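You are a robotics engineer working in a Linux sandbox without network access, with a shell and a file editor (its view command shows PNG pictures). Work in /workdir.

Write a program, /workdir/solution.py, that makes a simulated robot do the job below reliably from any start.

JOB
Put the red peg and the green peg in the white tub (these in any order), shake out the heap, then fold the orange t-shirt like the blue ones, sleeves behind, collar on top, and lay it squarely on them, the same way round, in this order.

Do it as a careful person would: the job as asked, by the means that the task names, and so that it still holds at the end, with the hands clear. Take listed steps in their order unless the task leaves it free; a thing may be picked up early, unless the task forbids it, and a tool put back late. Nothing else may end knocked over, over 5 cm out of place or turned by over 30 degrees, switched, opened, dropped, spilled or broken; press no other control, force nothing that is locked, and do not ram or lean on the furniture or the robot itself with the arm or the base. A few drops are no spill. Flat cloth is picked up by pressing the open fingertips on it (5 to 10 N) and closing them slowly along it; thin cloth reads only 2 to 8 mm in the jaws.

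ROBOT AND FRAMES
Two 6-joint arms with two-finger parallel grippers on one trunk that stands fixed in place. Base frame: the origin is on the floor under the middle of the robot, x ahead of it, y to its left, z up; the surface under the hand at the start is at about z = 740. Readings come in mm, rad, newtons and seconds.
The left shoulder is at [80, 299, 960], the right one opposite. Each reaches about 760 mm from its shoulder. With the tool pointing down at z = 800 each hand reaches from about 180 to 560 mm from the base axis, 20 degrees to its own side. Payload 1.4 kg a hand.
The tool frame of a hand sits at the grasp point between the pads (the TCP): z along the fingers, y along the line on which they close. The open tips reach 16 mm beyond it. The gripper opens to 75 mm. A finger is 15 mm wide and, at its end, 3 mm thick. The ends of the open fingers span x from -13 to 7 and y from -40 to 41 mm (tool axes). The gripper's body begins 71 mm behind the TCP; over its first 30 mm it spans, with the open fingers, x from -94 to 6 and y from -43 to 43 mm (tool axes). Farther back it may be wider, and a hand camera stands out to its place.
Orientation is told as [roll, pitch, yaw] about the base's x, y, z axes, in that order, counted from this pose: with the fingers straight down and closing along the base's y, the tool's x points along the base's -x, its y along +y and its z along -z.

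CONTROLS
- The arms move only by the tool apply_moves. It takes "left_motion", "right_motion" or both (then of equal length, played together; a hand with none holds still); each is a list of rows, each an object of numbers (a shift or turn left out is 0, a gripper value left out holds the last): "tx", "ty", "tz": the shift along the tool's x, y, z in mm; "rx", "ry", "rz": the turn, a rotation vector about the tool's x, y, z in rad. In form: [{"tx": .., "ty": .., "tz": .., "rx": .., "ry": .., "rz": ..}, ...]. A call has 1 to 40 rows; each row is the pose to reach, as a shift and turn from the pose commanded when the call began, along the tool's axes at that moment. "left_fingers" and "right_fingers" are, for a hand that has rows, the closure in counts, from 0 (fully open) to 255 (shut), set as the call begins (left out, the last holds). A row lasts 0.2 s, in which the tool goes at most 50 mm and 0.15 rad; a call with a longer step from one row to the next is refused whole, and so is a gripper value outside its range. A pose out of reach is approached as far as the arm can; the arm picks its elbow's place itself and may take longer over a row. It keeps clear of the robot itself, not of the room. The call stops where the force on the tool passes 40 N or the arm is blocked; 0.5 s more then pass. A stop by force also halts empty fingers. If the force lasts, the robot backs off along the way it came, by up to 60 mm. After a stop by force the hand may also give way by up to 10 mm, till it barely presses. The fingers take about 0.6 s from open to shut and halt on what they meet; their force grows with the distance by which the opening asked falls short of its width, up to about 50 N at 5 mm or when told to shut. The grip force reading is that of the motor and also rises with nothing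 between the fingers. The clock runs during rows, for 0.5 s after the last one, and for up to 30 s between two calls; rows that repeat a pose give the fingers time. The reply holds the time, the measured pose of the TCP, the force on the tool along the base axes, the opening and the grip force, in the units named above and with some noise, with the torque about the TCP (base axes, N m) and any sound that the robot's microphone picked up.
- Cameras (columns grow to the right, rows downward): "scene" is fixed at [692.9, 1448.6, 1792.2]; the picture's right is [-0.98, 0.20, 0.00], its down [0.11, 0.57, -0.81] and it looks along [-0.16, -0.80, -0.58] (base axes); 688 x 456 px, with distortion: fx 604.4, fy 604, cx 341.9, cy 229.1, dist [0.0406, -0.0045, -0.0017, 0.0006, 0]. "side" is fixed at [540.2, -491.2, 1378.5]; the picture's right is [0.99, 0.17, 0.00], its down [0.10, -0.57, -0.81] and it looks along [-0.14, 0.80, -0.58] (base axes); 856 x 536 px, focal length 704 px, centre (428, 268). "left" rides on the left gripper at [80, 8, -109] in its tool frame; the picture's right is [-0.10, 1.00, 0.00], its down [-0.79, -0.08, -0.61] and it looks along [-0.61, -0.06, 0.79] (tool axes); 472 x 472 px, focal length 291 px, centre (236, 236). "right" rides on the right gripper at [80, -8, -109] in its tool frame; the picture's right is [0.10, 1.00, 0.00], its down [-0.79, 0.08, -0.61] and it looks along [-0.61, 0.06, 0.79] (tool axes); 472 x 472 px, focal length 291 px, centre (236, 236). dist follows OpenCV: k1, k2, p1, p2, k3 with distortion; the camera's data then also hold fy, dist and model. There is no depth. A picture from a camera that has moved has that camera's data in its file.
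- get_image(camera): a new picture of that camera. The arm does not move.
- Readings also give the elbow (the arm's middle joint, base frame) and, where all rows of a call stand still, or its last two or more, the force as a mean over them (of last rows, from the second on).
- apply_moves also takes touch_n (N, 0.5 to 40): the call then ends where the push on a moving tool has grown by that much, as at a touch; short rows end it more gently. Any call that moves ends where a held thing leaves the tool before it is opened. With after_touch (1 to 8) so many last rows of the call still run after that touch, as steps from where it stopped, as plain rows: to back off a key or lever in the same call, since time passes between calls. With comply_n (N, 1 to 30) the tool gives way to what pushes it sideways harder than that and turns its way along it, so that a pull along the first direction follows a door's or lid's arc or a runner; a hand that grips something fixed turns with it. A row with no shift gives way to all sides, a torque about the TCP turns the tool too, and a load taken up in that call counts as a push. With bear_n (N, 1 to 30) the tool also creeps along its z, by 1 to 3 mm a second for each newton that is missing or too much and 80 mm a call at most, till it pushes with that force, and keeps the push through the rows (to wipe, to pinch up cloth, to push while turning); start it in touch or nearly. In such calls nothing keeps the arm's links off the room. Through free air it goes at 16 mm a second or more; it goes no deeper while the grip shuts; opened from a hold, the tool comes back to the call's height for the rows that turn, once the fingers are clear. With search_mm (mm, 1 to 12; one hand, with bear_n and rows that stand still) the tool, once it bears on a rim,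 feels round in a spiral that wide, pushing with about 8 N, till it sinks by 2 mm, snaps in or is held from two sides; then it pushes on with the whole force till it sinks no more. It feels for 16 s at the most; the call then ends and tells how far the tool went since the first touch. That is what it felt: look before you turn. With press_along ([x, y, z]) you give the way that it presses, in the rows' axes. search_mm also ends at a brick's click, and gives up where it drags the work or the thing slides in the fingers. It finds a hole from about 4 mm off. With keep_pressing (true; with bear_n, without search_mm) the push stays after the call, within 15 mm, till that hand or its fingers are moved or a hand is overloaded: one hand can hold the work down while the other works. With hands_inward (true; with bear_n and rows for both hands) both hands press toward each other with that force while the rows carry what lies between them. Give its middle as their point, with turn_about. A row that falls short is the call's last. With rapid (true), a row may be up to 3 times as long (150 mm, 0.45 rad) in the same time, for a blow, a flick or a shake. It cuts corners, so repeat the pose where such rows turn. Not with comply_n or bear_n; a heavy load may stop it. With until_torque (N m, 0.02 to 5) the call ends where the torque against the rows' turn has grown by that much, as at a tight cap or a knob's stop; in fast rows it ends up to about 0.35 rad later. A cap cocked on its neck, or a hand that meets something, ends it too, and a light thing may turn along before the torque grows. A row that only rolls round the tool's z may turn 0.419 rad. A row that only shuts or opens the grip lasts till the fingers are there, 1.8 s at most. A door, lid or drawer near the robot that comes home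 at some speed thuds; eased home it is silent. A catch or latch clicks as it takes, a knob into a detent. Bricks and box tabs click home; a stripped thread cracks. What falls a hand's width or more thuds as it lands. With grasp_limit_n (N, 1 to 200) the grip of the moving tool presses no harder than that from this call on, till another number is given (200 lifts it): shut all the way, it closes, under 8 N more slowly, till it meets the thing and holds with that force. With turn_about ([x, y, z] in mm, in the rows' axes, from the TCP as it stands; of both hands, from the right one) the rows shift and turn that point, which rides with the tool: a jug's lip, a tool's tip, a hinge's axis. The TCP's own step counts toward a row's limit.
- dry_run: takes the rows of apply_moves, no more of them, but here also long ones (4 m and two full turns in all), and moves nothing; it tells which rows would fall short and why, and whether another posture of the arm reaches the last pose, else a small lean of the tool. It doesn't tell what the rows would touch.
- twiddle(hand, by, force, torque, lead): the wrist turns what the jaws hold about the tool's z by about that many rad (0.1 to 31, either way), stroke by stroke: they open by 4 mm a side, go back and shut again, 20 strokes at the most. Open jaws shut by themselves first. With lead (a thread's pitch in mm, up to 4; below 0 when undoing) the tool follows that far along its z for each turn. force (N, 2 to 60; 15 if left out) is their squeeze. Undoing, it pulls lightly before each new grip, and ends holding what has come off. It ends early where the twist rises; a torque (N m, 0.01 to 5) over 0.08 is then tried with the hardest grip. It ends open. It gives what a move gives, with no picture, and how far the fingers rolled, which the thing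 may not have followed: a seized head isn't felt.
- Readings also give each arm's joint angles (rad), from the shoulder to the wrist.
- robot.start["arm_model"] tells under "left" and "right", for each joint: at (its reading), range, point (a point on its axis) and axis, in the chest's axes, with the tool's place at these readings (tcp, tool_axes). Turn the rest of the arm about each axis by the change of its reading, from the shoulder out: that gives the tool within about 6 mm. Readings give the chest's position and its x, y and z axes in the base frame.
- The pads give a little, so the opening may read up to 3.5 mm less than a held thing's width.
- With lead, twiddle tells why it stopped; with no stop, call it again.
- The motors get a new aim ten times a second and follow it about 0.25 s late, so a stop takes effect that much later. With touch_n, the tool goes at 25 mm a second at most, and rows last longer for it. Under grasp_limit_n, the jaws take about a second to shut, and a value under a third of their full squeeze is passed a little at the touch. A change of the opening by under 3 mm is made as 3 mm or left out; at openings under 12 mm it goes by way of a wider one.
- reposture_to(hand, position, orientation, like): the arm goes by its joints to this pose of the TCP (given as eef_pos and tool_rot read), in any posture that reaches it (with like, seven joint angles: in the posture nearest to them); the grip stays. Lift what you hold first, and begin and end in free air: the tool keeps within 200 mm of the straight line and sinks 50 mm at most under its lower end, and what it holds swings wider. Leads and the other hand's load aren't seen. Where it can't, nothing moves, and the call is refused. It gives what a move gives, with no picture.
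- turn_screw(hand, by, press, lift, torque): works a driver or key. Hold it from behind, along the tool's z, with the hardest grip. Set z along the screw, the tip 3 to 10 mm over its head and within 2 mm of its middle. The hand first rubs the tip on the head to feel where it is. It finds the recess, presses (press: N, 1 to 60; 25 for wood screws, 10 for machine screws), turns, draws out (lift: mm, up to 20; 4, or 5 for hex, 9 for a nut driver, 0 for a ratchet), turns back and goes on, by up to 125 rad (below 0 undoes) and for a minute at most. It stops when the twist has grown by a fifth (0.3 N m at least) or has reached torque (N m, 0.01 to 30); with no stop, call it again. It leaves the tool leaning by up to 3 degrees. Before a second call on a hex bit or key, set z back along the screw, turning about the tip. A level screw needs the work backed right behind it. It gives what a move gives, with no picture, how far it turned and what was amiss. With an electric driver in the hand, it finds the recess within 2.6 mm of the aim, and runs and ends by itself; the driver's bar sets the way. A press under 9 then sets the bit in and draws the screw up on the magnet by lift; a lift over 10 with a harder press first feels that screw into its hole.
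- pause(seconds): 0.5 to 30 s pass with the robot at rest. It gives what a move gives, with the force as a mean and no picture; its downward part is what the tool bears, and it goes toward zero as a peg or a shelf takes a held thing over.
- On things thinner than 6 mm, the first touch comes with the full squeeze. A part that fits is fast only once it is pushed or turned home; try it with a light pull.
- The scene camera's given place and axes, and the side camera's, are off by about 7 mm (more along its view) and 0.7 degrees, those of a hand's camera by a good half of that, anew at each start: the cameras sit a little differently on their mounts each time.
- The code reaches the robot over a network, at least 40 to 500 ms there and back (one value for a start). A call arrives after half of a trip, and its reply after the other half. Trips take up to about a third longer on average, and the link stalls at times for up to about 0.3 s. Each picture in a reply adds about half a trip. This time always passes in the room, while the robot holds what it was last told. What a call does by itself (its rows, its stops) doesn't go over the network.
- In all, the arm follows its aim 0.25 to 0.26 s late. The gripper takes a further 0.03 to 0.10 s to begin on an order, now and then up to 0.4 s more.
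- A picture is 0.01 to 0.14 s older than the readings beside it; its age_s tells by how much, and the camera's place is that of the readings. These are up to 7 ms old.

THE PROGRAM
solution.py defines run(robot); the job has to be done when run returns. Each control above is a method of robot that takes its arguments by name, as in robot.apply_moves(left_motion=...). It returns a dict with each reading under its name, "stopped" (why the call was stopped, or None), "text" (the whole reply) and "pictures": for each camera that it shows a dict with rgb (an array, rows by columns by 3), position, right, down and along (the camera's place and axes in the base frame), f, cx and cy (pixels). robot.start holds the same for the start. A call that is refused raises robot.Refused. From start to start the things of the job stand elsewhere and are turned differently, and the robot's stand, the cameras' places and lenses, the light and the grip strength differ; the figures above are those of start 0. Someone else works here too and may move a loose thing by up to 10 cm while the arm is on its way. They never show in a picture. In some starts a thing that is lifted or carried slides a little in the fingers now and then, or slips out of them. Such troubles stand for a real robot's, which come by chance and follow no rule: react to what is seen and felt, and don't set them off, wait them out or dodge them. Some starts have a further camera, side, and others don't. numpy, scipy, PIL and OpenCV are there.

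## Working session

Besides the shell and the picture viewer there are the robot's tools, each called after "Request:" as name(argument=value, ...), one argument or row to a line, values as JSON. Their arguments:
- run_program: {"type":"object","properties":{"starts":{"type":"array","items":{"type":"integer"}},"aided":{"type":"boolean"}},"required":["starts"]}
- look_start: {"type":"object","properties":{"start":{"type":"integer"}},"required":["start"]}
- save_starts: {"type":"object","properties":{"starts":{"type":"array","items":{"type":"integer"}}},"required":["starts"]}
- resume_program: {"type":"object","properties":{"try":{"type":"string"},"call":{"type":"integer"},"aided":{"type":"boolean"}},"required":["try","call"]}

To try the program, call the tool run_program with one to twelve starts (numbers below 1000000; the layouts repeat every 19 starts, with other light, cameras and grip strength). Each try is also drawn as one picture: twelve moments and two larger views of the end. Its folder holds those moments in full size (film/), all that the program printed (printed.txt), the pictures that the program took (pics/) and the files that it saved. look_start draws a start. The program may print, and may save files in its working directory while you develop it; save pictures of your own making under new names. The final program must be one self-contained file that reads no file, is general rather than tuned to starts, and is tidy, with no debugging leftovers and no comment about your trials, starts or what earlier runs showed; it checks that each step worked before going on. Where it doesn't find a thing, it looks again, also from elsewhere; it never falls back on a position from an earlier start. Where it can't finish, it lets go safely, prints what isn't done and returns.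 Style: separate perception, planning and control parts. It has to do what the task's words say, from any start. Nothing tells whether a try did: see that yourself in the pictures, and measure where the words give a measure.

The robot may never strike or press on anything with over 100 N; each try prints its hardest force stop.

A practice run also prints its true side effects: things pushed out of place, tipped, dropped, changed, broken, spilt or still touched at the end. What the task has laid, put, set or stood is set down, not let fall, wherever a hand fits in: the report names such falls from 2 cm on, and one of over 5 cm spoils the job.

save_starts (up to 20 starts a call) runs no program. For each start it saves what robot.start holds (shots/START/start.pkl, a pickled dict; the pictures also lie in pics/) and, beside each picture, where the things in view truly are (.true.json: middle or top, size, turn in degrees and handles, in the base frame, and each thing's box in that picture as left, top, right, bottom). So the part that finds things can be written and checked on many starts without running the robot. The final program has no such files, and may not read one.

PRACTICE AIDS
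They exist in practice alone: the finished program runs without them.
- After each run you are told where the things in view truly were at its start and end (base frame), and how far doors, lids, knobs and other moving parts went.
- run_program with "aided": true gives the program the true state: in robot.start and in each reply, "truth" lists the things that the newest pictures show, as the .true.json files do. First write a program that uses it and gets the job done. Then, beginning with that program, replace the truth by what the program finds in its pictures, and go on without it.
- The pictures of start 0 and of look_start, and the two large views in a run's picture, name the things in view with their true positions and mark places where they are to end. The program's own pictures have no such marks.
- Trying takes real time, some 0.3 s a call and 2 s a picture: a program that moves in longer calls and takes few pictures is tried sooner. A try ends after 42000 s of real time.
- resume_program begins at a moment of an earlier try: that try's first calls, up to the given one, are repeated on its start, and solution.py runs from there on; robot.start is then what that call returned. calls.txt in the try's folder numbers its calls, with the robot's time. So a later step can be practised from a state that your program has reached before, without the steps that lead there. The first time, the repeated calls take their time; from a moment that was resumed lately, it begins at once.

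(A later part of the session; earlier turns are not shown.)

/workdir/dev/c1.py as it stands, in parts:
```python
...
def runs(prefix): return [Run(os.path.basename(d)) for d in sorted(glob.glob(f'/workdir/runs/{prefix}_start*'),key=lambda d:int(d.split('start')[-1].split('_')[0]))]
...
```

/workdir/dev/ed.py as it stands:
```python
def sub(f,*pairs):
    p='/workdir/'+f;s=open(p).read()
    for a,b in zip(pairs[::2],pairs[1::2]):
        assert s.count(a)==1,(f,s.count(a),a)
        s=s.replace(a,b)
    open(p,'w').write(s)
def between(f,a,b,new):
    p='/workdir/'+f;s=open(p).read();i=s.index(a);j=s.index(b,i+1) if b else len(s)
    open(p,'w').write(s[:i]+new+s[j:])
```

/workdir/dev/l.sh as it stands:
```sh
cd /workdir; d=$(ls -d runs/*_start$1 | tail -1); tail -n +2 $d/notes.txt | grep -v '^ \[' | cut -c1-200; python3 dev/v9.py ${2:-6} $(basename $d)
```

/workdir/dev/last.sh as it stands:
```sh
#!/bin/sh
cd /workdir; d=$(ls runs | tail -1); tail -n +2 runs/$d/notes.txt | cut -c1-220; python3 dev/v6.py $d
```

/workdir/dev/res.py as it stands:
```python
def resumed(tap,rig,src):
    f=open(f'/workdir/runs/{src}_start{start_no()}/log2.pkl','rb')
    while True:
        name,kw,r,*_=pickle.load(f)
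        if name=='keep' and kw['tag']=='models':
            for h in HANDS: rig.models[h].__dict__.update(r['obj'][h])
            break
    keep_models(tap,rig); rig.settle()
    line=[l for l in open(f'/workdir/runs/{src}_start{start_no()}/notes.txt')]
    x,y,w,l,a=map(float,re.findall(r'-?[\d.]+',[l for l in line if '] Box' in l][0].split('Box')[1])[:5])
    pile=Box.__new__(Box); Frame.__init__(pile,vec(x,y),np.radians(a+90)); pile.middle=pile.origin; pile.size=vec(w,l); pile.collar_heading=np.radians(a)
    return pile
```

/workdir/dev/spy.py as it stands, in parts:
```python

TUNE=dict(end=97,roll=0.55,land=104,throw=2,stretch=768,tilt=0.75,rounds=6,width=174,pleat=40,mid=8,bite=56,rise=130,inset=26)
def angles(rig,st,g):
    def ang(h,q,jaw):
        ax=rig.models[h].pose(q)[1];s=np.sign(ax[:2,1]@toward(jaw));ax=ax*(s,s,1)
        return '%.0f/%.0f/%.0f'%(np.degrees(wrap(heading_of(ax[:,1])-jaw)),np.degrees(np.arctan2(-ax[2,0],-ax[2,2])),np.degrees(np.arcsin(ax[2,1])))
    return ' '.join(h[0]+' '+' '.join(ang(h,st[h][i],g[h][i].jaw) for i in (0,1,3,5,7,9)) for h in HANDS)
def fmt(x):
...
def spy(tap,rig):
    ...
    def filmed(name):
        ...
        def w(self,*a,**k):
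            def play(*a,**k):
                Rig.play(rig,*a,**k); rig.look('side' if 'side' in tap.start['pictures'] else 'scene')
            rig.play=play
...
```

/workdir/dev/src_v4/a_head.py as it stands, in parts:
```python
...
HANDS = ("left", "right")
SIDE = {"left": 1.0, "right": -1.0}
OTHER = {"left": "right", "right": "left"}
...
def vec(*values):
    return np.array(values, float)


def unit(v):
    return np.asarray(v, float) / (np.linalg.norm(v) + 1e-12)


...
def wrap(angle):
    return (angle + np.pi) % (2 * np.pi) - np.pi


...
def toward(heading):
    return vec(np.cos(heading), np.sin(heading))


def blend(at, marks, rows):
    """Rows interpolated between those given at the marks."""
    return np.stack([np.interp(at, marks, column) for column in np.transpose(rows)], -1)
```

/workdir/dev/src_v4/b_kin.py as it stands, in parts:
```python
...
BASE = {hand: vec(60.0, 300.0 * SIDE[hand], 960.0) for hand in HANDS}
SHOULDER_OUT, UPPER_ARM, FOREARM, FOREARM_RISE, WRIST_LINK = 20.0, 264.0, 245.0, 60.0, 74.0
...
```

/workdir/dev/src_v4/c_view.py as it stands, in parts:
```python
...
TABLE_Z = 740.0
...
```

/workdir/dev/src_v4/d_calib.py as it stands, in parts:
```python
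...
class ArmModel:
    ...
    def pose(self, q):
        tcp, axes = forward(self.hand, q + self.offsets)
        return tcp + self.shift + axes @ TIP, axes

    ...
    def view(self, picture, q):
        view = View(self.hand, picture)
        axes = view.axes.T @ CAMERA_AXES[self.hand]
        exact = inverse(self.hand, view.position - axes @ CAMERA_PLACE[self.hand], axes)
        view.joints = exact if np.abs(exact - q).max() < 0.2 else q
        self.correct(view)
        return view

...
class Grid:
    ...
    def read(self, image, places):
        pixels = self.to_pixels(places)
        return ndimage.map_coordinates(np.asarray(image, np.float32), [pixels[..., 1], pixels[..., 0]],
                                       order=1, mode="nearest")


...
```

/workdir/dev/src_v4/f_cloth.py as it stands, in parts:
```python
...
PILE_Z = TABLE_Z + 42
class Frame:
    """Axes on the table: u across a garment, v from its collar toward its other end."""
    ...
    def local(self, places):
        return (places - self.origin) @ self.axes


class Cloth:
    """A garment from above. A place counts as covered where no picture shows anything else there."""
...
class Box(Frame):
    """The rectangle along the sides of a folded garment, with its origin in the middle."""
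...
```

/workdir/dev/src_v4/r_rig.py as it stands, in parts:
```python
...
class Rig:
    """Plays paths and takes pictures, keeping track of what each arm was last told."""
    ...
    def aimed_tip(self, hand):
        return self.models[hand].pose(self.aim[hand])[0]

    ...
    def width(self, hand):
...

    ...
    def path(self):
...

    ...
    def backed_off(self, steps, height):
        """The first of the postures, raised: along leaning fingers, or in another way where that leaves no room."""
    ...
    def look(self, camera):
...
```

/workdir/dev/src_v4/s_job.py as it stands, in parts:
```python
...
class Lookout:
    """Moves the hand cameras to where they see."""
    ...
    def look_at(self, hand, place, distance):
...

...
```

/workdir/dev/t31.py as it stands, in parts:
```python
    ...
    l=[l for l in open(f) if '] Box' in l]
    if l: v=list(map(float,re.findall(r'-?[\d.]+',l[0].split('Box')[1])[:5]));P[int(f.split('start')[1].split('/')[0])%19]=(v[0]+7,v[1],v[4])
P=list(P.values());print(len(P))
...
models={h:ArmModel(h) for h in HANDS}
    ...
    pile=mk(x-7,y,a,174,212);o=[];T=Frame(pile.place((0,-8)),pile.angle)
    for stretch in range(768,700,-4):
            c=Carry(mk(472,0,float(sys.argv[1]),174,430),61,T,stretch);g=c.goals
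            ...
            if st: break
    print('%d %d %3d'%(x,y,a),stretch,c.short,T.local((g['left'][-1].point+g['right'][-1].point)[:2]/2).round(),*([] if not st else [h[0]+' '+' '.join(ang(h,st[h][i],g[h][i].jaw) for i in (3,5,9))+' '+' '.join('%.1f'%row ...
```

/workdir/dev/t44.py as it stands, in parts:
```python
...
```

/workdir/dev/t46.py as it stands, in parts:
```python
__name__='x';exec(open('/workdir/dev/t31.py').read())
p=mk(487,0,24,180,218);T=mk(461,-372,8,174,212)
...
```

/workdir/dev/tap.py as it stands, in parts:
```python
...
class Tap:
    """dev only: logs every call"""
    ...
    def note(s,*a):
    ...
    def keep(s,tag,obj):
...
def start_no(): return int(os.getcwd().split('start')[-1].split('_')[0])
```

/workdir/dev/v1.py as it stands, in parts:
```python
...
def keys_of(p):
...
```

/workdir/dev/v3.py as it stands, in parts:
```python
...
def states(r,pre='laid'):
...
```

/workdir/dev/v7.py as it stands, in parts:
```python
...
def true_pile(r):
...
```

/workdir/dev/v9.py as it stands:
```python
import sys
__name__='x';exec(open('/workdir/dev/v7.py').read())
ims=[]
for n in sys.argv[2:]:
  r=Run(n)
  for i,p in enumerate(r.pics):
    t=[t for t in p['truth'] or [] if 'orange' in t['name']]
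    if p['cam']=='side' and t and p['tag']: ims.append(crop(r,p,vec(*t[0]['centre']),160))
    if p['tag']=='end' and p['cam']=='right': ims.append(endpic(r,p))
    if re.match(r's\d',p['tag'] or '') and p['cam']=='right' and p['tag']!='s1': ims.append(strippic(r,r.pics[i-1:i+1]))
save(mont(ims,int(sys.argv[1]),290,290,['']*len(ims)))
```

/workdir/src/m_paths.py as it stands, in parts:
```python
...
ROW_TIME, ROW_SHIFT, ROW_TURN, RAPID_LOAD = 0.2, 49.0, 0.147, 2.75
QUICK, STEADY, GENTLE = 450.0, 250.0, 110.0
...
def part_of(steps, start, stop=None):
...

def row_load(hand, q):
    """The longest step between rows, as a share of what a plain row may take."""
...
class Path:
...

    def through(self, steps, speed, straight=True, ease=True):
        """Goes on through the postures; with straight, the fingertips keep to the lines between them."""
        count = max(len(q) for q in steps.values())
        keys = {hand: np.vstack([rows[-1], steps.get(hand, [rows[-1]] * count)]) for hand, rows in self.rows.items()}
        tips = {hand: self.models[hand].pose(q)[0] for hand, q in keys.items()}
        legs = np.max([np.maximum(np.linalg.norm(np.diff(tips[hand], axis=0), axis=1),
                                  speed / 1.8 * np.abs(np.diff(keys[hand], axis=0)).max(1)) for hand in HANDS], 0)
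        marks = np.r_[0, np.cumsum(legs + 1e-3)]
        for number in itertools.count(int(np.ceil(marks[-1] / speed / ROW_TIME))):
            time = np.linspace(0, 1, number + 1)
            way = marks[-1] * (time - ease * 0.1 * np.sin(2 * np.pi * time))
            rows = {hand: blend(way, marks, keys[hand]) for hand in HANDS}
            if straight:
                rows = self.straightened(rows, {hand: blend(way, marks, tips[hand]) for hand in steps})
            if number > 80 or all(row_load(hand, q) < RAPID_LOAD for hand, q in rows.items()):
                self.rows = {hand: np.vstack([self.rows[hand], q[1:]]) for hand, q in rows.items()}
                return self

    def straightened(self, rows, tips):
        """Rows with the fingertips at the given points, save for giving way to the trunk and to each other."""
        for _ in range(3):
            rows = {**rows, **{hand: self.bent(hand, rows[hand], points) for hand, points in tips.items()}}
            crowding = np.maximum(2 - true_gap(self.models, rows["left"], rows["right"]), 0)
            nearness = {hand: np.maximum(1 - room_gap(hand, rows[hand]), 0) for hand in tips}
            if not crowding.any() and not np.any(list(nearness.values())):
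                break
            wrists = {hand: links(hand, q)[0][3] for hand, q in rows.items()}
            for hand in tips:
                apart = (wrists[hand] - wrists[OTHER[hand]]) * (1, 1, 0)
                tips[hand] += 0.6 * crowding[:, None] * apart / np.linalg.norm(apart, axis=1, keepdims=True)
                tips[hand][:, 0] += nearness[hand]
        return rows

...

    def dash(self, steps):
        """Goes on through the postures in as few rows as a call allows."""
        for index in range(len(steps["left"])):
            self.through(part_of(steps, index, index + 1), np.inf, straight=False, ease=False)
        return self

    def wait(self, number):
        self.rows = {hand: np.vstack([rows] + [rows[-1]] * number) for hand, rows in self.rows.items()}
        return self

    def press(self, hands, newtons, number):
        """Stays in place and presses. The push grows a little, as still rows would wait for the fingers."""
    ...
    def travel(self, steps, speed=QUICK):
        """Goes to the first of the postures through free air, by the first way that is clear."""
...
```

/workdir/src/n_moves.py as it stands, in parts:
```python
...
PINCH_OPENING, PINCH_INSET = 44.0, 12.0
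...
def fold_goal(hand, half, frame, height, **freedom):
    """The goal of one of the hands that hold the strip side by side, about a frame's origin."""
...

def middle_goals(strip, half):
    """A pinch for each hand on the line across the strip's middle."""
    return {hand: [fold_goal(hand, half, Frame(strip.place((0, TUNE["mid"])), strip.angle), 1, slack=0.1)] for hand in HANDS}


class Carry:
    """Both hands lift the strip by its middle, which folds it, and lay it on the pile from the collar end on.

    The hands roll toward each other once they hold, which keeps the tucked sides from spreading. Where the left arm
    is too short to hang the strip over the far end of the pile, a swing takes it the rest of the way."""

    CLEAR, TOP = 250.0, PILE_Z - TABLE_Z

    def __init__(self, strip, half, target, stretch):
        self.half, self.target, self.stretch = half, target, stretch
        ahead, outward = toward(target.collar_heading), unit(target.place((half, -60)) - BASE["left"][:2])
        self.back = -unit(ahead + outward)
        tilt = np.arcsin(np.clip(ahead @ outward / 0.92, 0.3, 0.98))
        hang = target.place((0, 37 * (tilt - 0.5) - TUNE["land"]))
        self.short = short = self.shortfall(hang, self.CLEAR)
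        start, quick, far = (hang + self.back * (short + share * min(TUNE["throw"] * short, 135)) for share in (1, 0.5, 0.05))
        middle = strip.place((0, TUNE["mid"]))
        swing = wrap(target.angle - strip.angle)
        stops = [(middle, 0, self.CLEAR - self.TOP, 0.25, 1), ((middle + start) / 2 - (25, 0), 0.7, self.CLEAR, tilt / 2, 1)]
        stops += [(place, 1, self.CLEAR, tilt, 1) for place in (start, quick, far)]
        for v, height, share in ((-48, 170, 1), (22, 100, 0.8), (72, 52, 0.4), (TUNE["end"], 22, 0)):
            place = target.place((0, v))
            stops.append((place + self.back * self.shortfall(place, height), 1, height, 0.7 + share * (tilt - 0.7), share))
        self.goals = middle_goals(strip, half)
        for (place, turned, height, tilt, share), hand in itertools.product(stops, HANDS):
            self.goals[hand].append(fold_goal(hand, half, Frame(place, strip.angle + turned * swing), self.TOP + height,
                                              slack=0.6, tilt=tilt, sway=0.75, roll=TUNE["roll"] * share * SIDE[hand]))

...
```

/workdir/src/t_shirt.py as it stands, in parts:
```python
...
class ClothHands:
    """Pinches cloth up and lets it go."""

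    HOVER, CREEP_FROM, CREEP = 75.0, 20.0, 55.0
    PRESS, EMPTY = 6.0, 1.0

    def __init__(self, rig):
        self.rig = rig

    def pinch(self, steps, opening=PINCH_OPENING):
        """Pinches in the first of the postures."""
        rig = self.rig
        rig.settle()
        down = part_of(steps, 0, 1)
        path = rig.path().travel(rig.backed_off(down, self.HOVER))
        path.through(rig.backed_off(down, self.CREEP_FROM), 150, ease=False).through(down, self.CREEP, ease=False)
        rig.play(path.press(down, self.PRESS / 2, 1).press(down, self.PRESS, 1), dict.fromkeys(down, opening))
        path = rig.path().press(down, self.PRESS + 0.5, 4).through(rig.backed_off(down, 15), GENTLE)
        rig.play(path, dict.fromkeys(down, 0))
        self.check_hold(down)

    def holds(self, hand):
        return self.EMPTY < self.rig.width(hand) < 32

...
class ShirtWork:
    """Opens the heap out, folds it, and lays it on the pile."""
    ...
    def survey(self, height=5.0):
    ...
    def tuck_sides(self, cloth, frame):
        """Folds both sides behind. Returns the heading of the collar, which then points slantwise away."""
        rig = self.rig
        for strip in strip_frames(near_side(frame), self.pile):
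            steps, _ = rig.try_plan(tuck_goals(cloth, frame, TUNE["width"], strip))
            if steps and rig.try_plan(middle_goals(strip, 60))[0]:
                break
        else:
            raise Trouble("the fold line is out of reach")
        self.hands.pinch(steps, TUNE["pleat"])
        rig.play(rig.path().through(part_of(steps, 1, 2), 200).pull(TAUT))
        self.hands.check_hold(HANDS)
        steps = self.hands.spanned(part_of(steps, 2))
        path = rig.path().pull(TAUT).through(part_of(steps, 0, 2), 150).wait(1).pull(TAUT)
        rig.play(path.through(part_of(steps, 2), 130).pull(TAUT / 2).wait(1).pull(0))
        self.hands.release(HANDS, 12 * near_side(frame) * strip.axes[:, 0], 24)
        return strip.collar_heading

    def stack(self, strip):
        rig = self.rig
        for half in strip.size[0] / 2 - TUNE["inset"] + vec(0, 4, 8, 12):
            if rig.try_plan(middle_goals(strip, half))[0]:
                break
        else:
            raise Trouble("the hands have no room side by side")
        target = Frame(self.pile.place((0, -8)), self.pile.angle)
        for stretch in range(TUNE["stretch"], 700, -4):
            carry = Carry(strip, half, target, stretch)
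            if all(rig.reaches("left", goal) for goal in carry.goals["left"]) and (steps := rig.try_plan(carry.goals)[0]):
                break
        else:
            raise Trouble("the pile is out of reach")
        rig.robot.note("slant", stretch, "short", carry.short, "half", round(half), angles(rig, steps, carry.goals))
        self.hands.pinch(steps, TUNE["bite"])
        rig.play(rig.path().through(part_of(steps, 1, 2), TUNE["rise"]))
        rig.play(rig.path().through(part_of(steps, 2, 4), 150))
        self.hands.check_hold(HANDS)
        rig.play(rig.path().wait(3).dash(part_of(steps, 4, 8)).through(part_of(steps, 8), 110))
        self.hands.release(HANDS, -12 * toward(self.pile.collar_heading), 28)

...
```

```bash
cd /workdir && cat > /tmp/p1.py <<'EOF'
exec(open('/workdir/dev/ed.py').read())
between('src/n_moves.py','    CLEAR, TOP = 250.0',None,'''    CLEAR, TOP, STRETCH = 250.0, PILE_Z - TABLE_Z, 768.0

    def __init__(self, strip, half, target, ease):
        self.left_hand, self.ease = half * target.axes[:, 0] - BASE["left"][:2], ease
        ahead, outward = toward(target.collar_heading), unit(target.place((0, -60)) + self.left_hand)
        tilt = np.arcsin(np.clip(ahead @ outward / 0.92, 0.3, 0.98))
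        hang = target.place((0, 37 * (tilt - 0.5) - TUNE["land"]))
        far = self.drawn_in(hang, self.CLEAR, unit(ahead + outward))
        self.swing = min(TUNE["throw"] * np.linalg.norm(hang - far), 130)
        start, middle = far - self.swing * unit(ahead + outward), strip.place((0, TUNE["mid"]))
        stops = [(middle, 0, self.CLEAR - self.TOP, 0.25, 1), ((middle + start) / 2 - (25, 0), 0.8, self.CLEAR, tilt, 1),
                 (start, 1, self.CLEAR, tilt, 1), (far, 1, self.CLEAR - 8, tilt, 1)]
        for v, height, share in ((-48, 172, 1), (24, 104, 0.8), (72, 52, 0.4), (TUNE["end"], 22 + ease / 2, 0)):
            stops.append((self.drawn_in(target.place((0, v)), height, outward), 1, height, 0.7 + share * (tilt - 0.7), share))
        self.goals = middle_goals(strip, half)
        for (place, turned, height, tilt, share), hand in itertools.product(stops, HANDS):
            frame = Frame(place, strip.angle + turned * wrap(target.angle - strip.angle))
            self.goals[hand].append(fold_goal(hand, half, frame, self.TOP + height, slack=0.6, tilt=tilt, sway=0.75,
                                              roll=TUNE["roll"] * share * SIDE[hand]))

    def drawn_in(self, place, height, way):
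        """A place over the pile, moved back against a way as far as the left arm's length demands."""
        places = place - np.arange(0.0, 200.0, 2.0)[:, None] * way
        lengths = np.hypot(np.linalg.norm(places + self.left_hand, axis=1) - SHOULDER_OUT, PILE_Z + height - BASE["left"][2])
        return places[np.argmax(lengths < self.STRETCH - self.ease * (1 - height / 320))]
''')
sub('src/t_shirt.py','for stretch in range(TUNE["stretch"], 700, -4):','for ease in range(0, 70, 4):','half, target, stretch)','half, target, ease)','"slant", stretch, "short", carry.short','"slant", ease, "swing", carry.swing',
'''        rig.play(rig.path().wait(3).dash(part_of(steps, 4, 8)).through(part_of(steps, 8), 110))
''','''        path = rig.path().wait(3)
        for index, rows in ((4, 2), (5, 1), (6, 1)):
            path.through(part_of(steps, index, index + 1), GENTLE, ease=False, rows=rows * (carry.swing > 15))
        rig.play(path.through(part_of(steps, 7), GENTLE))
''')
between('src/m_paths.py','    def dash(','    def wait(','')
between('src/m_paths.py','    def through(','    def straightened','''    def through(self, steps, speed, straight=True, ease=True, rows=0):
        """Goes on through the postures, at a speed or in so many rows; with straight, along the lines between them."""
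        count = max(len(q) for q in steps.values())
        keys = {hand: np.vstack([q[-1], steps.get(hand, [q[-1]] * count)]) for hand, q in self.rows.items()}
        tips = {hand: self.models[hand].pose(q)[0] for hand, q in keys.items()}
        legs = np.max([np.maximum(np.linalg.norm(np.diff(tips[hand], axis=0), axis=1),
                                  speed / 1.8 * np.abs(np.diff(keys[hand], axis=0)).max(1)) for hand in HANDS], 0)
        marks = np.r_[0, np.cumsum(legs + 1e-3)]
        for number in itertools.count(rows or int(np.ceil(marks[-1] / speed / ROW_TIME))):
            time = np.linspace(0, 1, number + 1)
            way = marks[-1] * (time - ease * 0.1 * np.sin(2 * np.pi * time))
            added = {hand: blend(way, marks, keys[hand]) for hand in HANDS}
            if straight:
                added = self.straightened(added, {hand: blend(way, marks, tips[hand]) for hand in steps})
            if number > 80 or all(row_load(hand, q) < RAPID_LOAD for hand, q in added.items()):
                self.rows = {hand: np.vstack([self.rows[hand], q[1:]]) for hand, q in added.items()}
                return self

''')
sub('dev/spy.py','stretch=768,','','(0,1,3,5,7,9)','(0,3,4,8)')
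sub('dev/t31.py','range(768,700,-4)','range(0,70,4)','c.short','round(c.swing)','(3,5,9)','(3,4,8)','range(3,7)','range(3,6)',"if l: v=","if l and 'start44/' not in f[14:] or l and '016' in f: v=")
sub('dev/l.sh',"cut -c1-200","cut -c1-220")
EOF
python3 /tmp/p1.py && time python3 dev/t31.py -38 | cut -c1-150
cat > dev/e13.py <<'EOF'
def run(robot):
    tap=Tap(robot); rig=Rig(tap); look=Lookout(rig); n=start_no(); spy(tap,rig)
    tap.note(TUNE)
    try:
        pile=resumed(tap,rig,'016'); rig.things={'pile':(pile.middle,155)}
        w=ShirtWork(rig,look,0,pile); c=w.survey(11); T=Frame(pile.place((0,-8)),pile.angle)
        w.stack(Box(c,np.radians(38)*np.sign(c.print_place[1]-c.middle[1])))
        tap.keep('tag','end'); v=look.look_at('right',pile.middle,480); t=[t for t in tap.truth if 'orange' in t['name']][0]
        tap.note('END',fmt(Box(Cloth([v],z=PILE_Z+14),pile.collar_heading)),*[(*(T.local(vec(*p[:2]))*(1,-1)).round().astype(int).tolist(),round(p[2]-782)) for p in t['own_corners'][:2]+[t['neck']]])
    except Exception:
        tap.note(traceback.format_exc()[-700:]); print('EXC')
EOF
dev/build.sh dev/spy.py dev/res.py dev/e13.py
```

```text
19
495 -391 -25 0 130 [ 0. 95.] l  43/ 82/ 48  62/115/ 58   0/ 38/ 40 2.8 2.2 1.6 r -63/-60/ 56 -43/-74/ 48   0/-15/ 40 3.9 1.4 1.6
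456 -351 -21 0 24 [-0. 95.] l  52/ 88/ 52  52/ 96/ 52   0/ 30/ 40 0.9 1.5 2.0 r -52/-51/ 52 -52/-58/ 52   0/-15/ 26 0.9 1.5 2.0
454 -323 -17 0 0 [-0. 95.] l  47/ 84/ 50  47/ 84/ 50   0/ 30/ 40 0.2 1.6 2.0 r -47/-47/ 50 -47/-54/ 50   0/-15/ 26 0.9 1.6 2.0
490 -358 -15 0 64 [ 0. 95.] l  44/ 75/ 49  44/ 98/ 49   0/ 30/ 40 2.7 1.4 2.0 r -44/-45/ 49 -44/-53/ 49   0/-15/ 40 1.3 1.4 2.0
460 -373 -14 0 52 [-0. 95.] l  39/ 71/ 46  39/ 94/ 46   0/ 38/ 40 2.7 1.4 2.0 r -39/-41/ 46 -39/-49/ 46   0/ -7/ 26 1.1 1.5 2.0
477 -399  -7 0 100 [ 0. 95.] l  31/ 65/ 40  46/ 99/ 50   0/ 38/ 40 3.2 1.7 2.4 r -31/-35/ 40 -31/-43/ 40  -0/ -8/ 40 2.1 1.5 1.9
458 -368  -6 0 20 [-0. 95.] l  23/ 84/ 45  45/ 98/ 49   0/ 37/ 40 1.9 1.9 2.0 r -30/-35/ 39 -30/-42/ 39   0/ -8/ 26 0.9 1.6 2.0
464 -377  -4 0 36 [ 0. 95.] l  28/ 79/ 38  42/ 96/ 48   0/ 38/ 40 1.9 1.9 2.0 r -28/-34/ 38 -28/-41/ 38   0/ -8/ 26 0.9 1.6 2.0
469 -343  -1 0 0 [-0. 95.] l  27/ 86/ 36  27/ 86/ 36   0/ 38/ 40 0.2 1.8 2.0 r -27/-41/ 36 -27/-48/ 36   0/-15/ 40 0.9 1.7 2.0
453 -376   0 0 8 [-0. 95.] l  24/ 91/ 33  36/ 99/ 44 -11/ 37/ 40 1.7 2.5 2.0 r -24/-31/ 33 -24/-39/ 33   0/ -0/ 26 0.9 1.7 2.0
472 -357   6 0 0 [ 0. 95.] l  20/ 90/ 30  20/ 90/ 30 -11/ 30/ 40 0.2 1.8 2.0 r -20/-30/ 30 -20/-37/ 30 -11/-15/ 40 0.9 1.8 2.0
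460 -373   8 0 0 [ 0. 95.] l  21/ 90/ 43  21/ 90/ 43   0/ 45/ 26 0.2 2.7 2.0 r -28/-34/ 38 -28/-41/ 38 -11/ -7/ 40 0.9 1.7 2.0
478 -374   9 0 4 [-0. 95.] l  21/ 90/ 43  28/ 94/ 38 -11/ 38/ 40 0.9 2.5 2.0 r -28/-34/ 38 -28/-41/ 38 -11/ -7/ 40 0.9 1.7 2.0
490 -435  16 12 108 [ 9. 98.] l   2/ 64/ 24  12/ 92/ 36 -23/ 68/ 40 3.2 2.2 2.0 r -29/-27/ 24 -21/-30/ 30 -11/ 15/ 40 2.2 1.5 2.7
484 -411  17 0 44 [-0. 95.] l  11/ 78/ 18  20/ 97/ 30 -23/ 60/ 40 2.5 1.9 2.0 r -29/-27/ 24 -20/-22/ 30 -11/ 15/ 40 1.1 1.7 2.0
477 -405  18 0 16 [ 0. 95.] l  19/ 89/ 28  19/ 96/ 28 -11/ 60/ 26 0.9 1.9 2.0 r -19/-21/ 28 -19/-14/ 28 -11/ 15/ 40 0.9 2.2 2.0
508 -389  27 0 0 [ 0. 95.] l   9/ 93/ 15   9/ 93/ 15 -23/ 60/ 40 0.2 1.9 2.0 r -29/-26/ 38 -29/-34/ 38 -23/  0/ 40 0.9 2.2 2.0
460 -403  29 4 0 [ 0. 95.] l   9/ 85/ 15   9/ 85/ 15 -11/ 68/ -3 0.2 1.9 2.0 r -18/ -6/ 27 -18/-13/ 27 -23/ 15/ 26 0.9 1.9 2.0
485 -389  30 0 0 [-0. 95.] l   9/ 85/ 15   9/ 85/ 15 -34/ 60/ 40 0.2 1.9 2.0 r -36/-30/ 33 -29/-34/ 38 -34/ -7/ 40 1.4 2.2 2.0
real	0m7.899s
user	0m7.338s
sys	0m0.126s
```

Request:
resume_program(
  try="016_start39",
  call=101,
  aided=true,
)

```text
start 39: the program ran to its end; ended at 213 s after 19 calls; force stops 0; side effects: none; picture: runs/027_start39/film.png
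truly, at the start (base frame, mm): red peg middle [465.0, 284.0, 748.0], turned -111.0 degrees; peg tub top [515.0, 426.0, 744.0], turned -75.0 degrees; green peg middle [572.0, 292.0, 748.0], turned -123.0 degrees; orange t-shirt middle [598.0, -9.0, 769.0], its own corners (two of the hem, then the upper outer ends) [[635.0, -25.0, 741.0], [584.0, -28.0, 741.0], [483.0, -28.0, 741.0], [639.0, 50.0, 741.0]], the middle of its top edge [576.0, -17.0, 789.0], 20% lying open; white tub middle [515.0, 426.0, 763.0], turned -75.0 degrees
truly, at the end (base frame, mm): red peg middle [511.0, 449.0, 752.0], turned -159.0 degrees; peg tub top [519.0, 433.0, 744.0], turned -70.0 degrees; green peg middle [525.0, 419.0, 752.0], turned -160.0 degrees; orange t-shirt middle [479.0, -386.0, 801.0], its own corners (two of the hem, then the upper outer ends) [[559.0, -386.0, 785.0], [537.0, -441.0, 788.0], [535.0, -415.0, 793.0], [510.0, -392.0, 799.0]], the middle of its top edge [573.0, -416.0, 787.0], 27% lying open; folded blue t-shirt middle [500.0, -391.0, 771.0], turned -112.0 degrees; folded blue t-shirt middle [505.0, -398.0, 750.0], turned -115.0 degrees
```

```bash
cd /workdir && sh dev/l.sh 39 7
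```

```text
[5 183s 0m] S1 Cloth(686 sun) (0.48, 769.0)
[5 183s 0m] stack Box([479.  40.] [164. 434.] -38 over 8 fill 0.96)
[5 183s 0m] slant 0 swing 130 half 56 l 6/30/0 43/81/48 61/114/58 0/38/40 r 0/-30/-0 -62/-74/55 -43/-66/48 0/-23/40
[9 190s 1m]   pinched ('l', [508, 89], 'jaw', -33, 'w', 7.8) ('r', [438, 1], 'jaw', 142, 'w', 6.7)
[19 213s 4m] END Box([ 476. -389.] [198. 198.] -15 over 8 fill 0.92) (35, 54, 3) (-25, 58, 6) (13, 80, 5)
```

View /workdir/view/a.png

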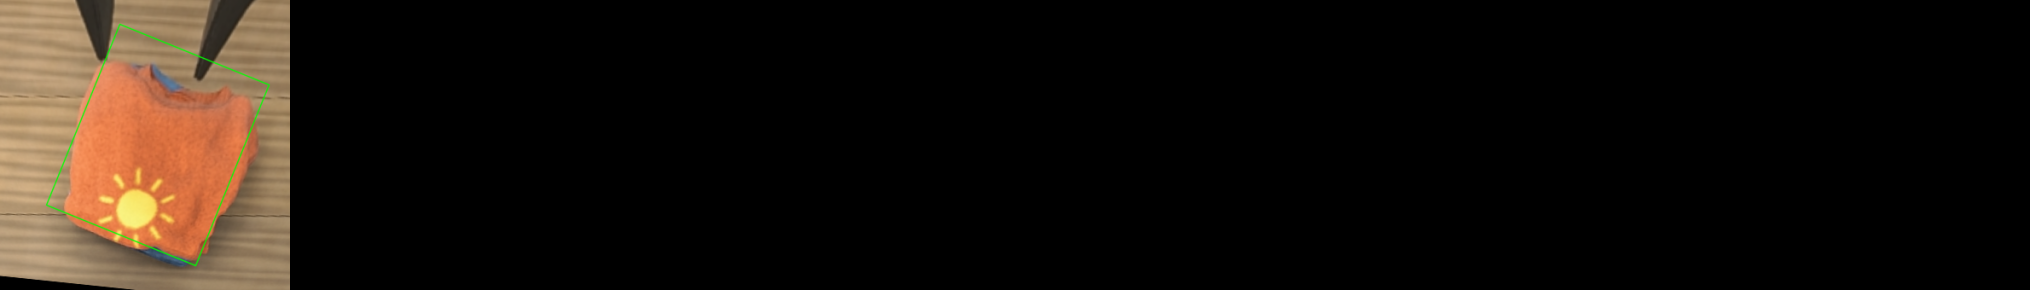

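```bash
cd /workdir && cat > /tmp/p1.py <<'EOF'
exec(open('/workdir/dev/ed.py').read())
sub('dev/spy.py',"'side' in tap.start['pictures']","'side' in tap.start['pictures'] or tap.start['clock']>1",'mid=8','mid=235','land=104','land=110')
sub('src/n_moves.py','''def middle_goals(strip, half):
    """A pinch for each hand on the line across the strip's middle."""
    return {hand: [fold_goal(hand, half, Frame(strip.place((0, TUNE["mid"])), strip.angle), 1, slack=0.1)] for hand in HANDS}
''','''def fold_line(strip):
    return Frame(strip.place((0, TUNE["mid"] - strip.size[1] / 2)), strip.angle)


def middle_goals(strip, half):
    """A pinch for each hand on the line across the strip's middle."""
    return {hand: [fold_goal(hand, half, fold_line(strip), 1, slack=0.1)] for hand in HANDS}
''','strip.place((0, TUNE["mid"]))','fold_line(strip).origin','hang - far), 130)','hang - far), 145)')
sub('src/t_shirt.py','middle_goals(strip, 60)','middle_goals(Frame(strip.place((0, 18)), strip.angle), 60)','middle_goals(strip, half)','middle_goals(line, half)','Carry(strip,','Carry(line,',
'        for half in strip.size[0]','        line = Frame(strip.place((0, TUNE["mid"] - strip.size[1] / 2)), strip.angle)\n        for half in strip.size[0]')
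between('src/n_moves.py','def fold_line','def middle_goals','')
sub('src/n_moves.py','def middle_goals(strip, half)','def middle_goals(line, half)','half, fold_line(strip), 1','half, line, 1','fold_line(strip).origin','line.origin','(self, strip, half, target, ease)','(self, line, half, target, ease)','middle_goals(strip, half)','middle_goals(line, half)','strip.angle + turned * wrap(target.angle - strip.angle)','line.angle + turned * wrap(target.angle - line.angle)')
EOF
python3 /tmp/p1.py; dev/build.sh dev/spy.py dev/res.py dev/e13.py
```

```text
(no output)
```

Request:
resume_program(
  try="016_start39",
  call=101,
  aided=true,
)

```text
start 39: the program ran to its end; ended at 212 s after 19 calls; force stops 0; side effects: none; picture: runs/028_start39/film.png
truly, at the start (base frame, mm): red peg middle [465.0, 284.0, 748.0], turned -111.0 degrees; peg tub top [515.0, 426.0, 744.0], turned -75.0 degrees; green peg middle [572.0, 292.0, 748.0], turned -123.0 degrees; orange t-shirt middle [598.0, -9.0, 769.0], its own corners (two of the hem, then the upper outer ends) [[635.0, -25.0, 741.0], [584.0, -28.0, 741.0], [483.0, -28.0, 741.0], [639.0, 50.0, 741.0]], the middle of its top edge [576.0, -17.0, 789.0], 20% lying open; white tub middle [515.0, 426.0, 763.0], turned -75.0 degrees
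truly, at the end (base frame, mm): red peg middle [511.0, 449.0, 752.0], turned -159.0 degrees; peg tub top [519.0, 433.0, 744.0], turned -70.0 degrees; green peg middle [525.0, 419.0, 752.0], turned -160.0 degrees; orange t-shirt middle [482.0, -393.0, 797.0], its own corners (two of the hem, then the upper outer ends) [[603.0, -361.0, 788.0], [511.0, -465.0, 783.0], [542.0, -425.0, 782.0], [531.0, -405.0, 788.0]], the middle of its top edge [582.0, -445.0, 783.0], 30% lying open; folded blue t-shirt middle [500.0, -391.0, 771.0], turned -112.0 degrees; folded blue t-shirt middle [505.0, -398.0, 750.0], turned -115.0 degrees
```

Request:
resume_program(
  try="016_start44",
  call=92,
  aided=true,
)

```text
start 44: the program ran to its end; ended at 175 s after 19 calls; force stops 0; side effects: none; picture: runs/029_start44/film.png
truly, at the start (base frame, mm): red peg middle [483.0, 269.0, 748.0], turned -86.0 degrees; peg tub top [505.0, 418.0, 744.0], turned -72.0 degrees; green peg middle [539.0, 270.0, 748.0], turned -81.0 degrees; orange t-shirt middle [582.0, -11.0, 767.0], its own corners (two of the hem, then the upper outer ends) [[598.0, -42.0, 745.0], [603.0, -15.0, 741.0], [671.0, 49.0, 741.0], [486.0, -34.0, 742.0]], the middle of its top edge [570.0, 34.0, 743.0], 22% lying open; white tub middle [505.0, 418.0, 763.0], turned -72.0 degrees
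truly, at the end (base frame, mm): red peg middle [500.0, 431.0, 752.0], turned 20.0 degrees; peg tub top [513.0, 414.0, 744.0], turned -70.0 degrees; green peg middle [511.0, 400.0, 752.0], turned -173.0 degrees; orange t-shirt middle [451.0, -369.0, 799.0], its own corners (two of the hem, then the upper outer ends) [[504.0, -319.0, 790.0], [533.0, -408.0, 788.0], [500.0, -346.0, 793.0], [518.0, -363.0, 783.0]], the middle of its top edge [543.0, -383.0, 783.0], 27% lying open; folded blue t-shirt middle [466.0, -367.0, 771.0], turned -82.0 degrees; folded blue t-shirt middle [480.0, -369.0, 750.0], turned -85.0 degrees
```

```bash
cd /workdir && sh dev/l.sh 39 7; sh dev/l.sh 44 7; sed -i "s/if p\['cam'\]=='side' and t and p\['tag'\]:/if p['cam']=='side' and t and p['tag'] and i>int(os.environ.get('SKIP',0)):/; s/^import sys/import sys,os/" dev/v9.py; SKIP=5 python3 dev/v9.py 5 028_start39 029_start44
```

```text
[5 183s 0m] S1 Cloth(686 sun) (0.48, 769.0)
[5 183s 0m] stack Box([479.  40.] [164. 434.] -38 over 8 fill 0.96)
[5 183s 0m] slant 0 swing 145 half 56 l 6/30/0 32/78/57 60/86/61 0/30/40 r 0/-23/0 -62/-59/55 -48/-45/44 0/-15/40
[9 192s 1m]   pinched ('l', [500, 96], 'jaw', 147, 'w', 4.2) ('r', [430, 8], 'jaw', 142, 'w', 7.3)
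[19 211s 3m] END Box([ 487. -400.] [205. 217.] -11 over 11 fill 0.87) (76, 84, 6) (-57, 44, 1) (-9, 100, 1)
[5 148s 0m] S1 Cloth(676 sun) (0.49, 768.0)
[5 148s 0m] stack Box([483. -37.] [169. 423.] 38 over 10 fill 0.95)
[5 148s 0m] slant 0 swing 0.0 half 58 l 0/30/-0 18/88/26 18/88/26 0/45/26 r -6/-15/0 -28/-49/38 -28/-49/38 0/-23/40
[9 155s 1m]   pinched ('l', [428, -6], 'jaw', 38, 'w', 4.7) ('r', [501, -98], 'jaw', 33, 'w', 4.7)
[19 175s 3m] END Box([ 446. -365.] [200. 203.] -5 over 11 fill 0.85) (46, 50, 8) (-46, 66, 6) (-22, 80, 1)
```

View /workdir/view/a.png

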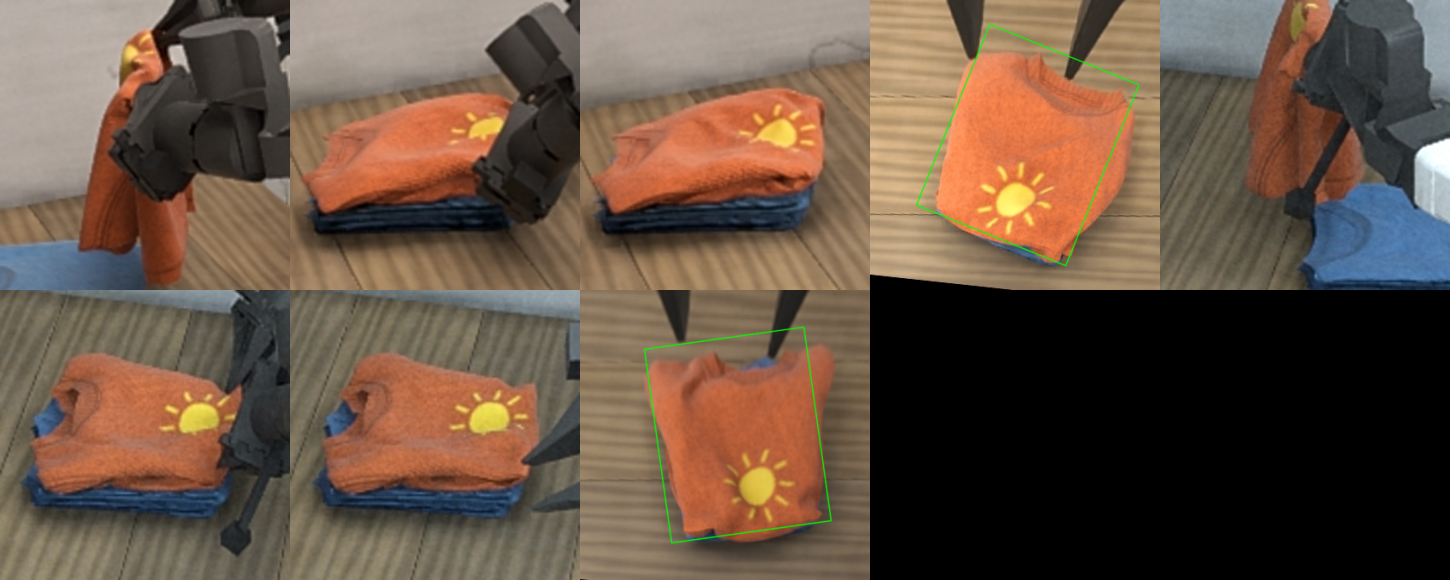

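```bash
cd /workdir && cat > dev/t43.py <<'EOF'
import sys
__name__='x';exec(open('/workdir/dev/v7.py').read())
def pile_frame(r):
    t=true_pile(r);return Frame(vec(*t['centre'][:2]),np.radians([v for k,v in t.items() if 'turn' in k or 'yaw' in k][0])+np.pi)
def L(f,p): return '%4.0f%5.0f%4.0f'%(*(f.local(vec(*p[:2]))*(1,-1)),p[2]-782)
def tips(r,p): return [r.models[h].pose(np.delete(p['state'][h+'_joint angles'],2))[0] for h in HANDS]
if sys.argv[0].endswith('t43.py'):
 for r in [r for a in sys.argv[1:] for r in ([Run(a)] if '_' in a else runs(a))]:
    N=open(r.dir+'/notes.txt').read()
    if 'slant ' not in N or true_pile(r) is None: continue
    ps=states(r,'s')[-1];f=pile_frame(r);hd=float(re.findall(r'stack Box.*\] (-?\d+) over',N)[-1]);c=Cloth([r.view(p) for p in ps],z=751);b=Box(c,np.radians(hd));K=keys_of(ps[0])
    print(r.name,'strip hem',b.local(K[:2,:2])[:,0].round(),'sl',b.local(K[2:4,:2])[:,0].round(),'neck',b.local(K[4,:2]).round())
    for p in [p for p in r.pics if p['tag']=='x'+ps[0]['tag'][1:]][3:6:2]:
        K=keys_of(p)
        if K is None: continue
        print(' |'.join(L(f,t) for t in tips(r,p)),'  hem',L(f,K[0]),'|',L(f,K[1]),' sl',f.local(K[2:4,:2])[:,0].round(),' neck',L(f,K[4]))
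EOF
python3 dev/t43.py 027 028 029
```

```text
027_start39 strip hem [ 19. -45.] sl [ 19. -78.] neck [  -8. -203.]
 106 -122 240 |  -5 -127 247   hem   73 -121  26 |   13  -98  71  sl [30. 28.]  neck   28  -88  69
 473 -403 418 | 112 -257 424   hem   27   53   3 |  -32   53   6  sl [-9.  3.]  neck    4   77   5
028_start39 strip hem [ 19. -45.] sl [ 19. -78.] neck [  -8. -203.]
 114 -135 241 |   1 -142 250   hem  100 -123  34 |    5 -121  73  sl [39. 31.]  neck   22 -110  55
 474 -402 419 | 114 -258 424   hem   66   84   6 |  -64   38   1  sl [-16.  -1.]  neck  -19   96   1
029_start44 strip hem [ 51. -30.] sl [ 92. -35.] neck [  11. -207.]
  59  108 250 | -63  104 248   hem   40   84  80 |  -31   90  57  sl [ 31. -17.]  neck   -4  116  61
 581  -76 414 | 202 -145 436   hem   42   44   8 |  -50   61   6  sl [16. -3.]  neck  -27   74   1
```

```bash
cd /workdir && for n in 36 37 38 39 42 44 45 46; do echo -n "$n "; grep pinched runs/016_start$n/notes.txt | grep -o "'w', [0-9.]*" | tr -d "'w," | tr '\n' ' '; echo; done; python3 dev/t44.py 016 | cut -c1-190
```

```text
36  4.4  2.3  2.8  3.0  2.5  2.8  2.5  5.3 
37  3.8  2.9  2.9  2.2  3.8  3.5  5.4  6.4 
38  3.2  2.9  2.9  3.6  3.6  3.2  5.8  6.5 
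39  2.8  2.2  2.5  2.0  2.5  2.5  4.2  3.6  2.8  6.7 
42  3.1  2.7  2.2  1.7  3.4  2.9  3.2  3.6  4.2  7.5 
44  4.7  1.9  2.8  2.2  4.0  3.7  7.1  5.9 
45  2.7  2.0  2.0  2.7  2.7  2.3  2.0  2.7  2.3  2.3  3.1  3.5  6.6  5.1 
46  4.2  3.3  2.7  3.3  4.0  4.8  6.8  8.2 
36 near=L edges   65  -91   80  -92  105  -87  hem   75  218  -38  199  sl   36  -58 neck    6 -201 sun   -5  -43 pinch   75    7  -71    4
      hang   87    8  202 |  -92   11  185 |  -19   18  144 |   10   15  175 |  -19  -23  195 |
37 near=L edges   87  -70   87  -84   86  -92  hem   60  201   -6  202  sl   94  -18 neck    5 -205 sun  -18  -46 pinch   68    6  -67    7
      hang   62   28  178 |  -30   15  189 |   35   23  145 |   -1  -11  148 |    7  -29  190 |
38 near=L edges   79  -68   75  -78   79  -81  hem   28  210  -18  218  sl   85  -49 neck   -7 -208 sun  -12  -33 pinch   60    7  -63    5
      hang   36    5  188 |  -49   20  199 |    7   26  158 |  -30  -16  134 |   21  -32  192 |
39 near=R edges   76  -86   82  -79   79  -81  hem   19  224  -45  197  sl   19  -78 neck   -8 -203 sun   -2  -31 pinch   64    5  -61    5
      hang   65    0  217 |  -58   -3  196 |  -10  -15  153 |   -7   11  162 |  -14  -42  190 |
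42 near=R edges   73  -79   82  -77   72  -88  hem  -13  201  -55  200  sl   32  -88 neck    7 -212 sun    8  -33 pinch   63    6  -63    8
      hang   67   13  201 |  -54   17  180 |   20  -19  135 |  -31    0  161 |  -10  -33  195 |
44 near=L edges   84  -66   81  -78   91  -92  hem   50  209  -30  216  sl   92  -36 neck   10 -205 sun   -9  -36 pinch   65    5  -66    5
      hang   68   13  199 |  -64    3  215 |   42    9  145 |    1   -5  151 |   -0  -23  183 |
45 near=R edges   79  -80   82  -80   93  -82  hem   40  218  -50  201  sl   44  -88 neck   11 -209 sun   22  -34 pinch   65    6  -62    8
      hang   68    0  206 |  -64   31  184 |    9   -4  152 |  -39   15  152 |    8  -24  189 |
46 near=L edges   80  -74   77  -78   89  -87  hem   73  208  -37  198  sl   53  -45 neck    8 -204 sun   -7  -32 pinch   59    6  -61    5
      hang   46   19  184 |  -68   16  188 |   -7   21  156 |  -14    3  136 |    7  -26  181 |
```

```bash
cd /workdir && cat > /tmp/p1.py <<'EOF'
exec(open('/workdir/dev/ed.py').read())
sub('dev/spy.py','mid=235','mid=230','land=110','land=135,press=8.5')
sub('src/n_moves.py','''        self.swing = min(TUNE["throw"] * np.linalg.norm(hang - far), 145)
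''','''        short = np.linalg.norm(hang - far)
        self.swing = np.clip(TUNE["throw"] * short, 60, 145) if short > 15 else 0.0
''','(far, 1, self.CLEAR - 8, tilt, 1)','(far, 1, self.CLEAR - (15 if self.swing else 42), tilt, 1)','((-48, 172, 1), (24, 104, 0.8)','((-55, 168, 1), (24, 106, 0.8)')
sub('src/t_shirt.py','(carry.swing > 15)','(carry.swing > 0)','def pinch(self, steps, opening=PINCH_OPENING):','def pinch(self, steps, opening=PINCH_OPENING, newtons=6.0):',
'path.press(down, self.PRESS / 2, 1).press(down, self.PRESS, 1)','path.press(down, newtons / 2, 1).press(down, newtons, 1)','self.PRESS + 0.5','newtons + 0.5','    PRESS, EMPTY = 6.0, 1.0\n','    EMPTY = 1.0\n',
'        self.hands.pinch(steps, TUNE["bite"])\n','        self.hands.pinch_all_layers(steps)\n',
'''    def holds(self, hand):''','''    def pinch_all_layers(self, steps):
        """Pinches with both hands, and harder again where the jaws read too thin for the layers underneath."""
        thin = HANDS
        for opening, newtons in ((TUNE["bite"], TUNE["press"]), (58, 11), (62, 13)):
            self.pinch({hand: steps[hand] for hand in thin}, opening, newtons)
            thin = [hand for hand in HANDS if self.rig.width(hand) < max(3.9, 0.66 * min(self.rig.width(OTHER[hand]), 8))]
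            if not thin:
                break

    def holds(self, hand):''',
'''        path = rig.path().travel(rig.backed_off(down, self.HOVER))
''','''        near = all(np.linalg.norm(rig.aimed_tip(hand) - rig.models[hand].pose(q)[0]) < 40 for hand, q in down.items())
        path = rig.path().wait(2) if near else rig.path().travel(rig.backed_off(down, self.HOVER))
''')
EOF
python3 /tmp/p1.py; dev/build.sh dev/spy.py dev/res.py dev/e13.py
```

```text
(no output)
```

Request:
resume_program(
  try="016_start39",
  call=101,
  aided=true,
)

```text
start 39: the program ran to its end; ended at 217 s after 23 calls; force stops 0; side effects: none; picture: runs/030_start39/film.png
truly, at the start (base frame, mm): red peg middle [465.0, 284.0, 748.0], turned -111.0 degrees; peg tub top [515.0, 426.0, 744.0], turned -75.0 degrees; green peg middle [572.0, 292.0, 748.0], turned -123.0 degrees; orange t-shirt middle [598.0, -9.0, 769.0], its own corners (two of the hem, then the upper outer ends) [[635.0, -25.0, 741.0], [584.0, -28.0, 741.0], [483.0, -28.0, 741.0], [639.0, 50.0, 741.0]], the middle of its top edge [576.0, -17.0, 789.0], 20% lying open; white tub middle [515.0, 426.0, 763.0], turned -75.0 degrees
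truly, at the end (base frame, mm): red peg middle [511.0, 449.0, 752.0], turned -159.0 degrees; peg tub top [519.0, 433.0, 744.0], turned -70.0 degrees; green peg middle [525.0, 419.0, 752.0], turned -160.0 degrees; orange t-shirt middle [481.0, -386.0, 798.0], its own corners (two of the hem, then the upper outer ends) [[578.0, -378.0, 788.0], [531.0, -441.0, 795.0], [552.0, -421.0, 789.0], [515.0, -413.0, 788.0]], the middle of its top edge [591.0, -413.0, 783.0], 28% lying open; folded blue t-shirt middle [500.0, -391.0, 771.0], turned -112.0 degrees; folded blue t-shirt middle [505.0, -398.0, 750.0], turned -115.0 degrees
```

Request:
resume_program(
  try="016_start44",
  call=92,
  aided=true,
)

```text
start 44: the program ran to its end; ended at 175 s after 19 calls; force stops 0; side effects: none; picture: runs/031_start44/film.png
truly, at the start (base frame, mm): red peg middle [483.0, 269.0, 748.0], turned -86.0 degrees; peg tub top [505.0, 418.0, 744.0], turned -72.0 degrees; green peg middle [539.0, 270.0, 748.0], turned -81.0 degrees; orange t-shirt middle [582.0, -11.0, 767.0], its own corners (two of the hem, then the upper outer ends) [[598.0, -42.0, 745.0], [603.0, -15.0, 741.0], [671.0, 49.0, 741.0], [486.0, -34.0, 742.0]], the middle of its top edge [570.0, 34.0, 743.0], 22% lying open; white tub middle [505.0, 418.0, 763.0], turned -72.0 degrees
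truly, at the end (base frame, mm): red peg middle [500.0, 431.0, 752.0], turned 20.0 degrees; peg tub top [513.0, 414.0, 744.0], turned -70.0 degrees; green peg middle [511.0, 400.0, 752.0], turned -173.0 degrees; orange t-shirt middle [456.0, -365.0, 796.0], its own corners (two of the hem, then the upper outer ends) [[520.0, -309.0, 792.0], [549.0, -387.0, 788.0], [515.0, -320.0, 792.0], [537.0, -383.0, 801.0]], the middle of its top edge [565.0, -372.0, 783.0], 28% lying open; folded blue t-shirt middle [466.0, -367.0, 771.0], turned -82.0 degrees; folded blue t-shirt middle [480.0, -369.0, 750.0], turned -85.0 degrees
```

```bash
cd /workdir && for d in runs/03[01]_*; do grep -v '^ \[' $d/notes.txt | tail -n +4 | cut -c1-150; done;  python3 dev/t43.py 030 031; SKIP=5 python3 dev/v9.py 4 030_start39 031_start44
```

```text
[5 183s 0m] slant 0 swing 145.0 half 56 l 6/22/-0 32/70/57 60/86/61 0/30/40 r 0/-30/-0 -62/-67/55 -48/-75/44 0/-15/40
[9 192s 1m]   pinched ('l', [503, 93], 'jaw', 147, 'w', 5.0) ('r', [433, 5], 'jaw', 142, 'w', 7.6)
[13 197s 2m]   pinched ('l', [503, 93], 'jaw', 147, 'w', 6.2)
[23 216s 5m] END Box([ 483. -387.] [204. 201.] -26 over 5 fill 0.90) (50, 68, 6) (-27, 52, 13) (24, 95, 1)
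[5 148s 0m] slant 0 swing 0.0 half 58 l 0/37/-0 28/94/38 18/88/26 0/45/26 r -6/-8/0 -28/-49/38 -28/-56/38 0/-23/40
[9 155s 1m]   pinched ('l', [432, -3], 'jaw', 38, 'w', 4.7) ('r', [505, -95], 'jaw', 33, 'w', 5.6)
[19 175s 3m] END Box([ 458. -370.] [182. 220.] 10 over 11 fill 0.88) (54, 67, 10) (-27, 85, 6) (-15, 103, 1)
030_start39 strip hem [ 19. -45.] sl [ 18. -78.] neck [  -8. -203.]
 452 -184 -29 | 345 -210 -29   hem  476 -365 -40 |  400 -359 -40  sl [388. 299.]  neck  353  -11 -40
 119 -134 241 |   5 -139 250   hem   78 -140  44 |   17 -120  74  sl [38. 26.]  neck   47 -100  59
031_start44 strip hem [ 51. -30.] sl [ 92. -35.] neck [  11. -207.]
  59  115 251 | -58  119 248   hem   44  104  76 |  -34  106  52  sl [ 42. -21.]  neck   -3  140  58
 581  -76 414 | 203 -146 437   hem   50   62  10 |  -31   79   6  sl [ 40. -26.]  neck  -19   97   1
```

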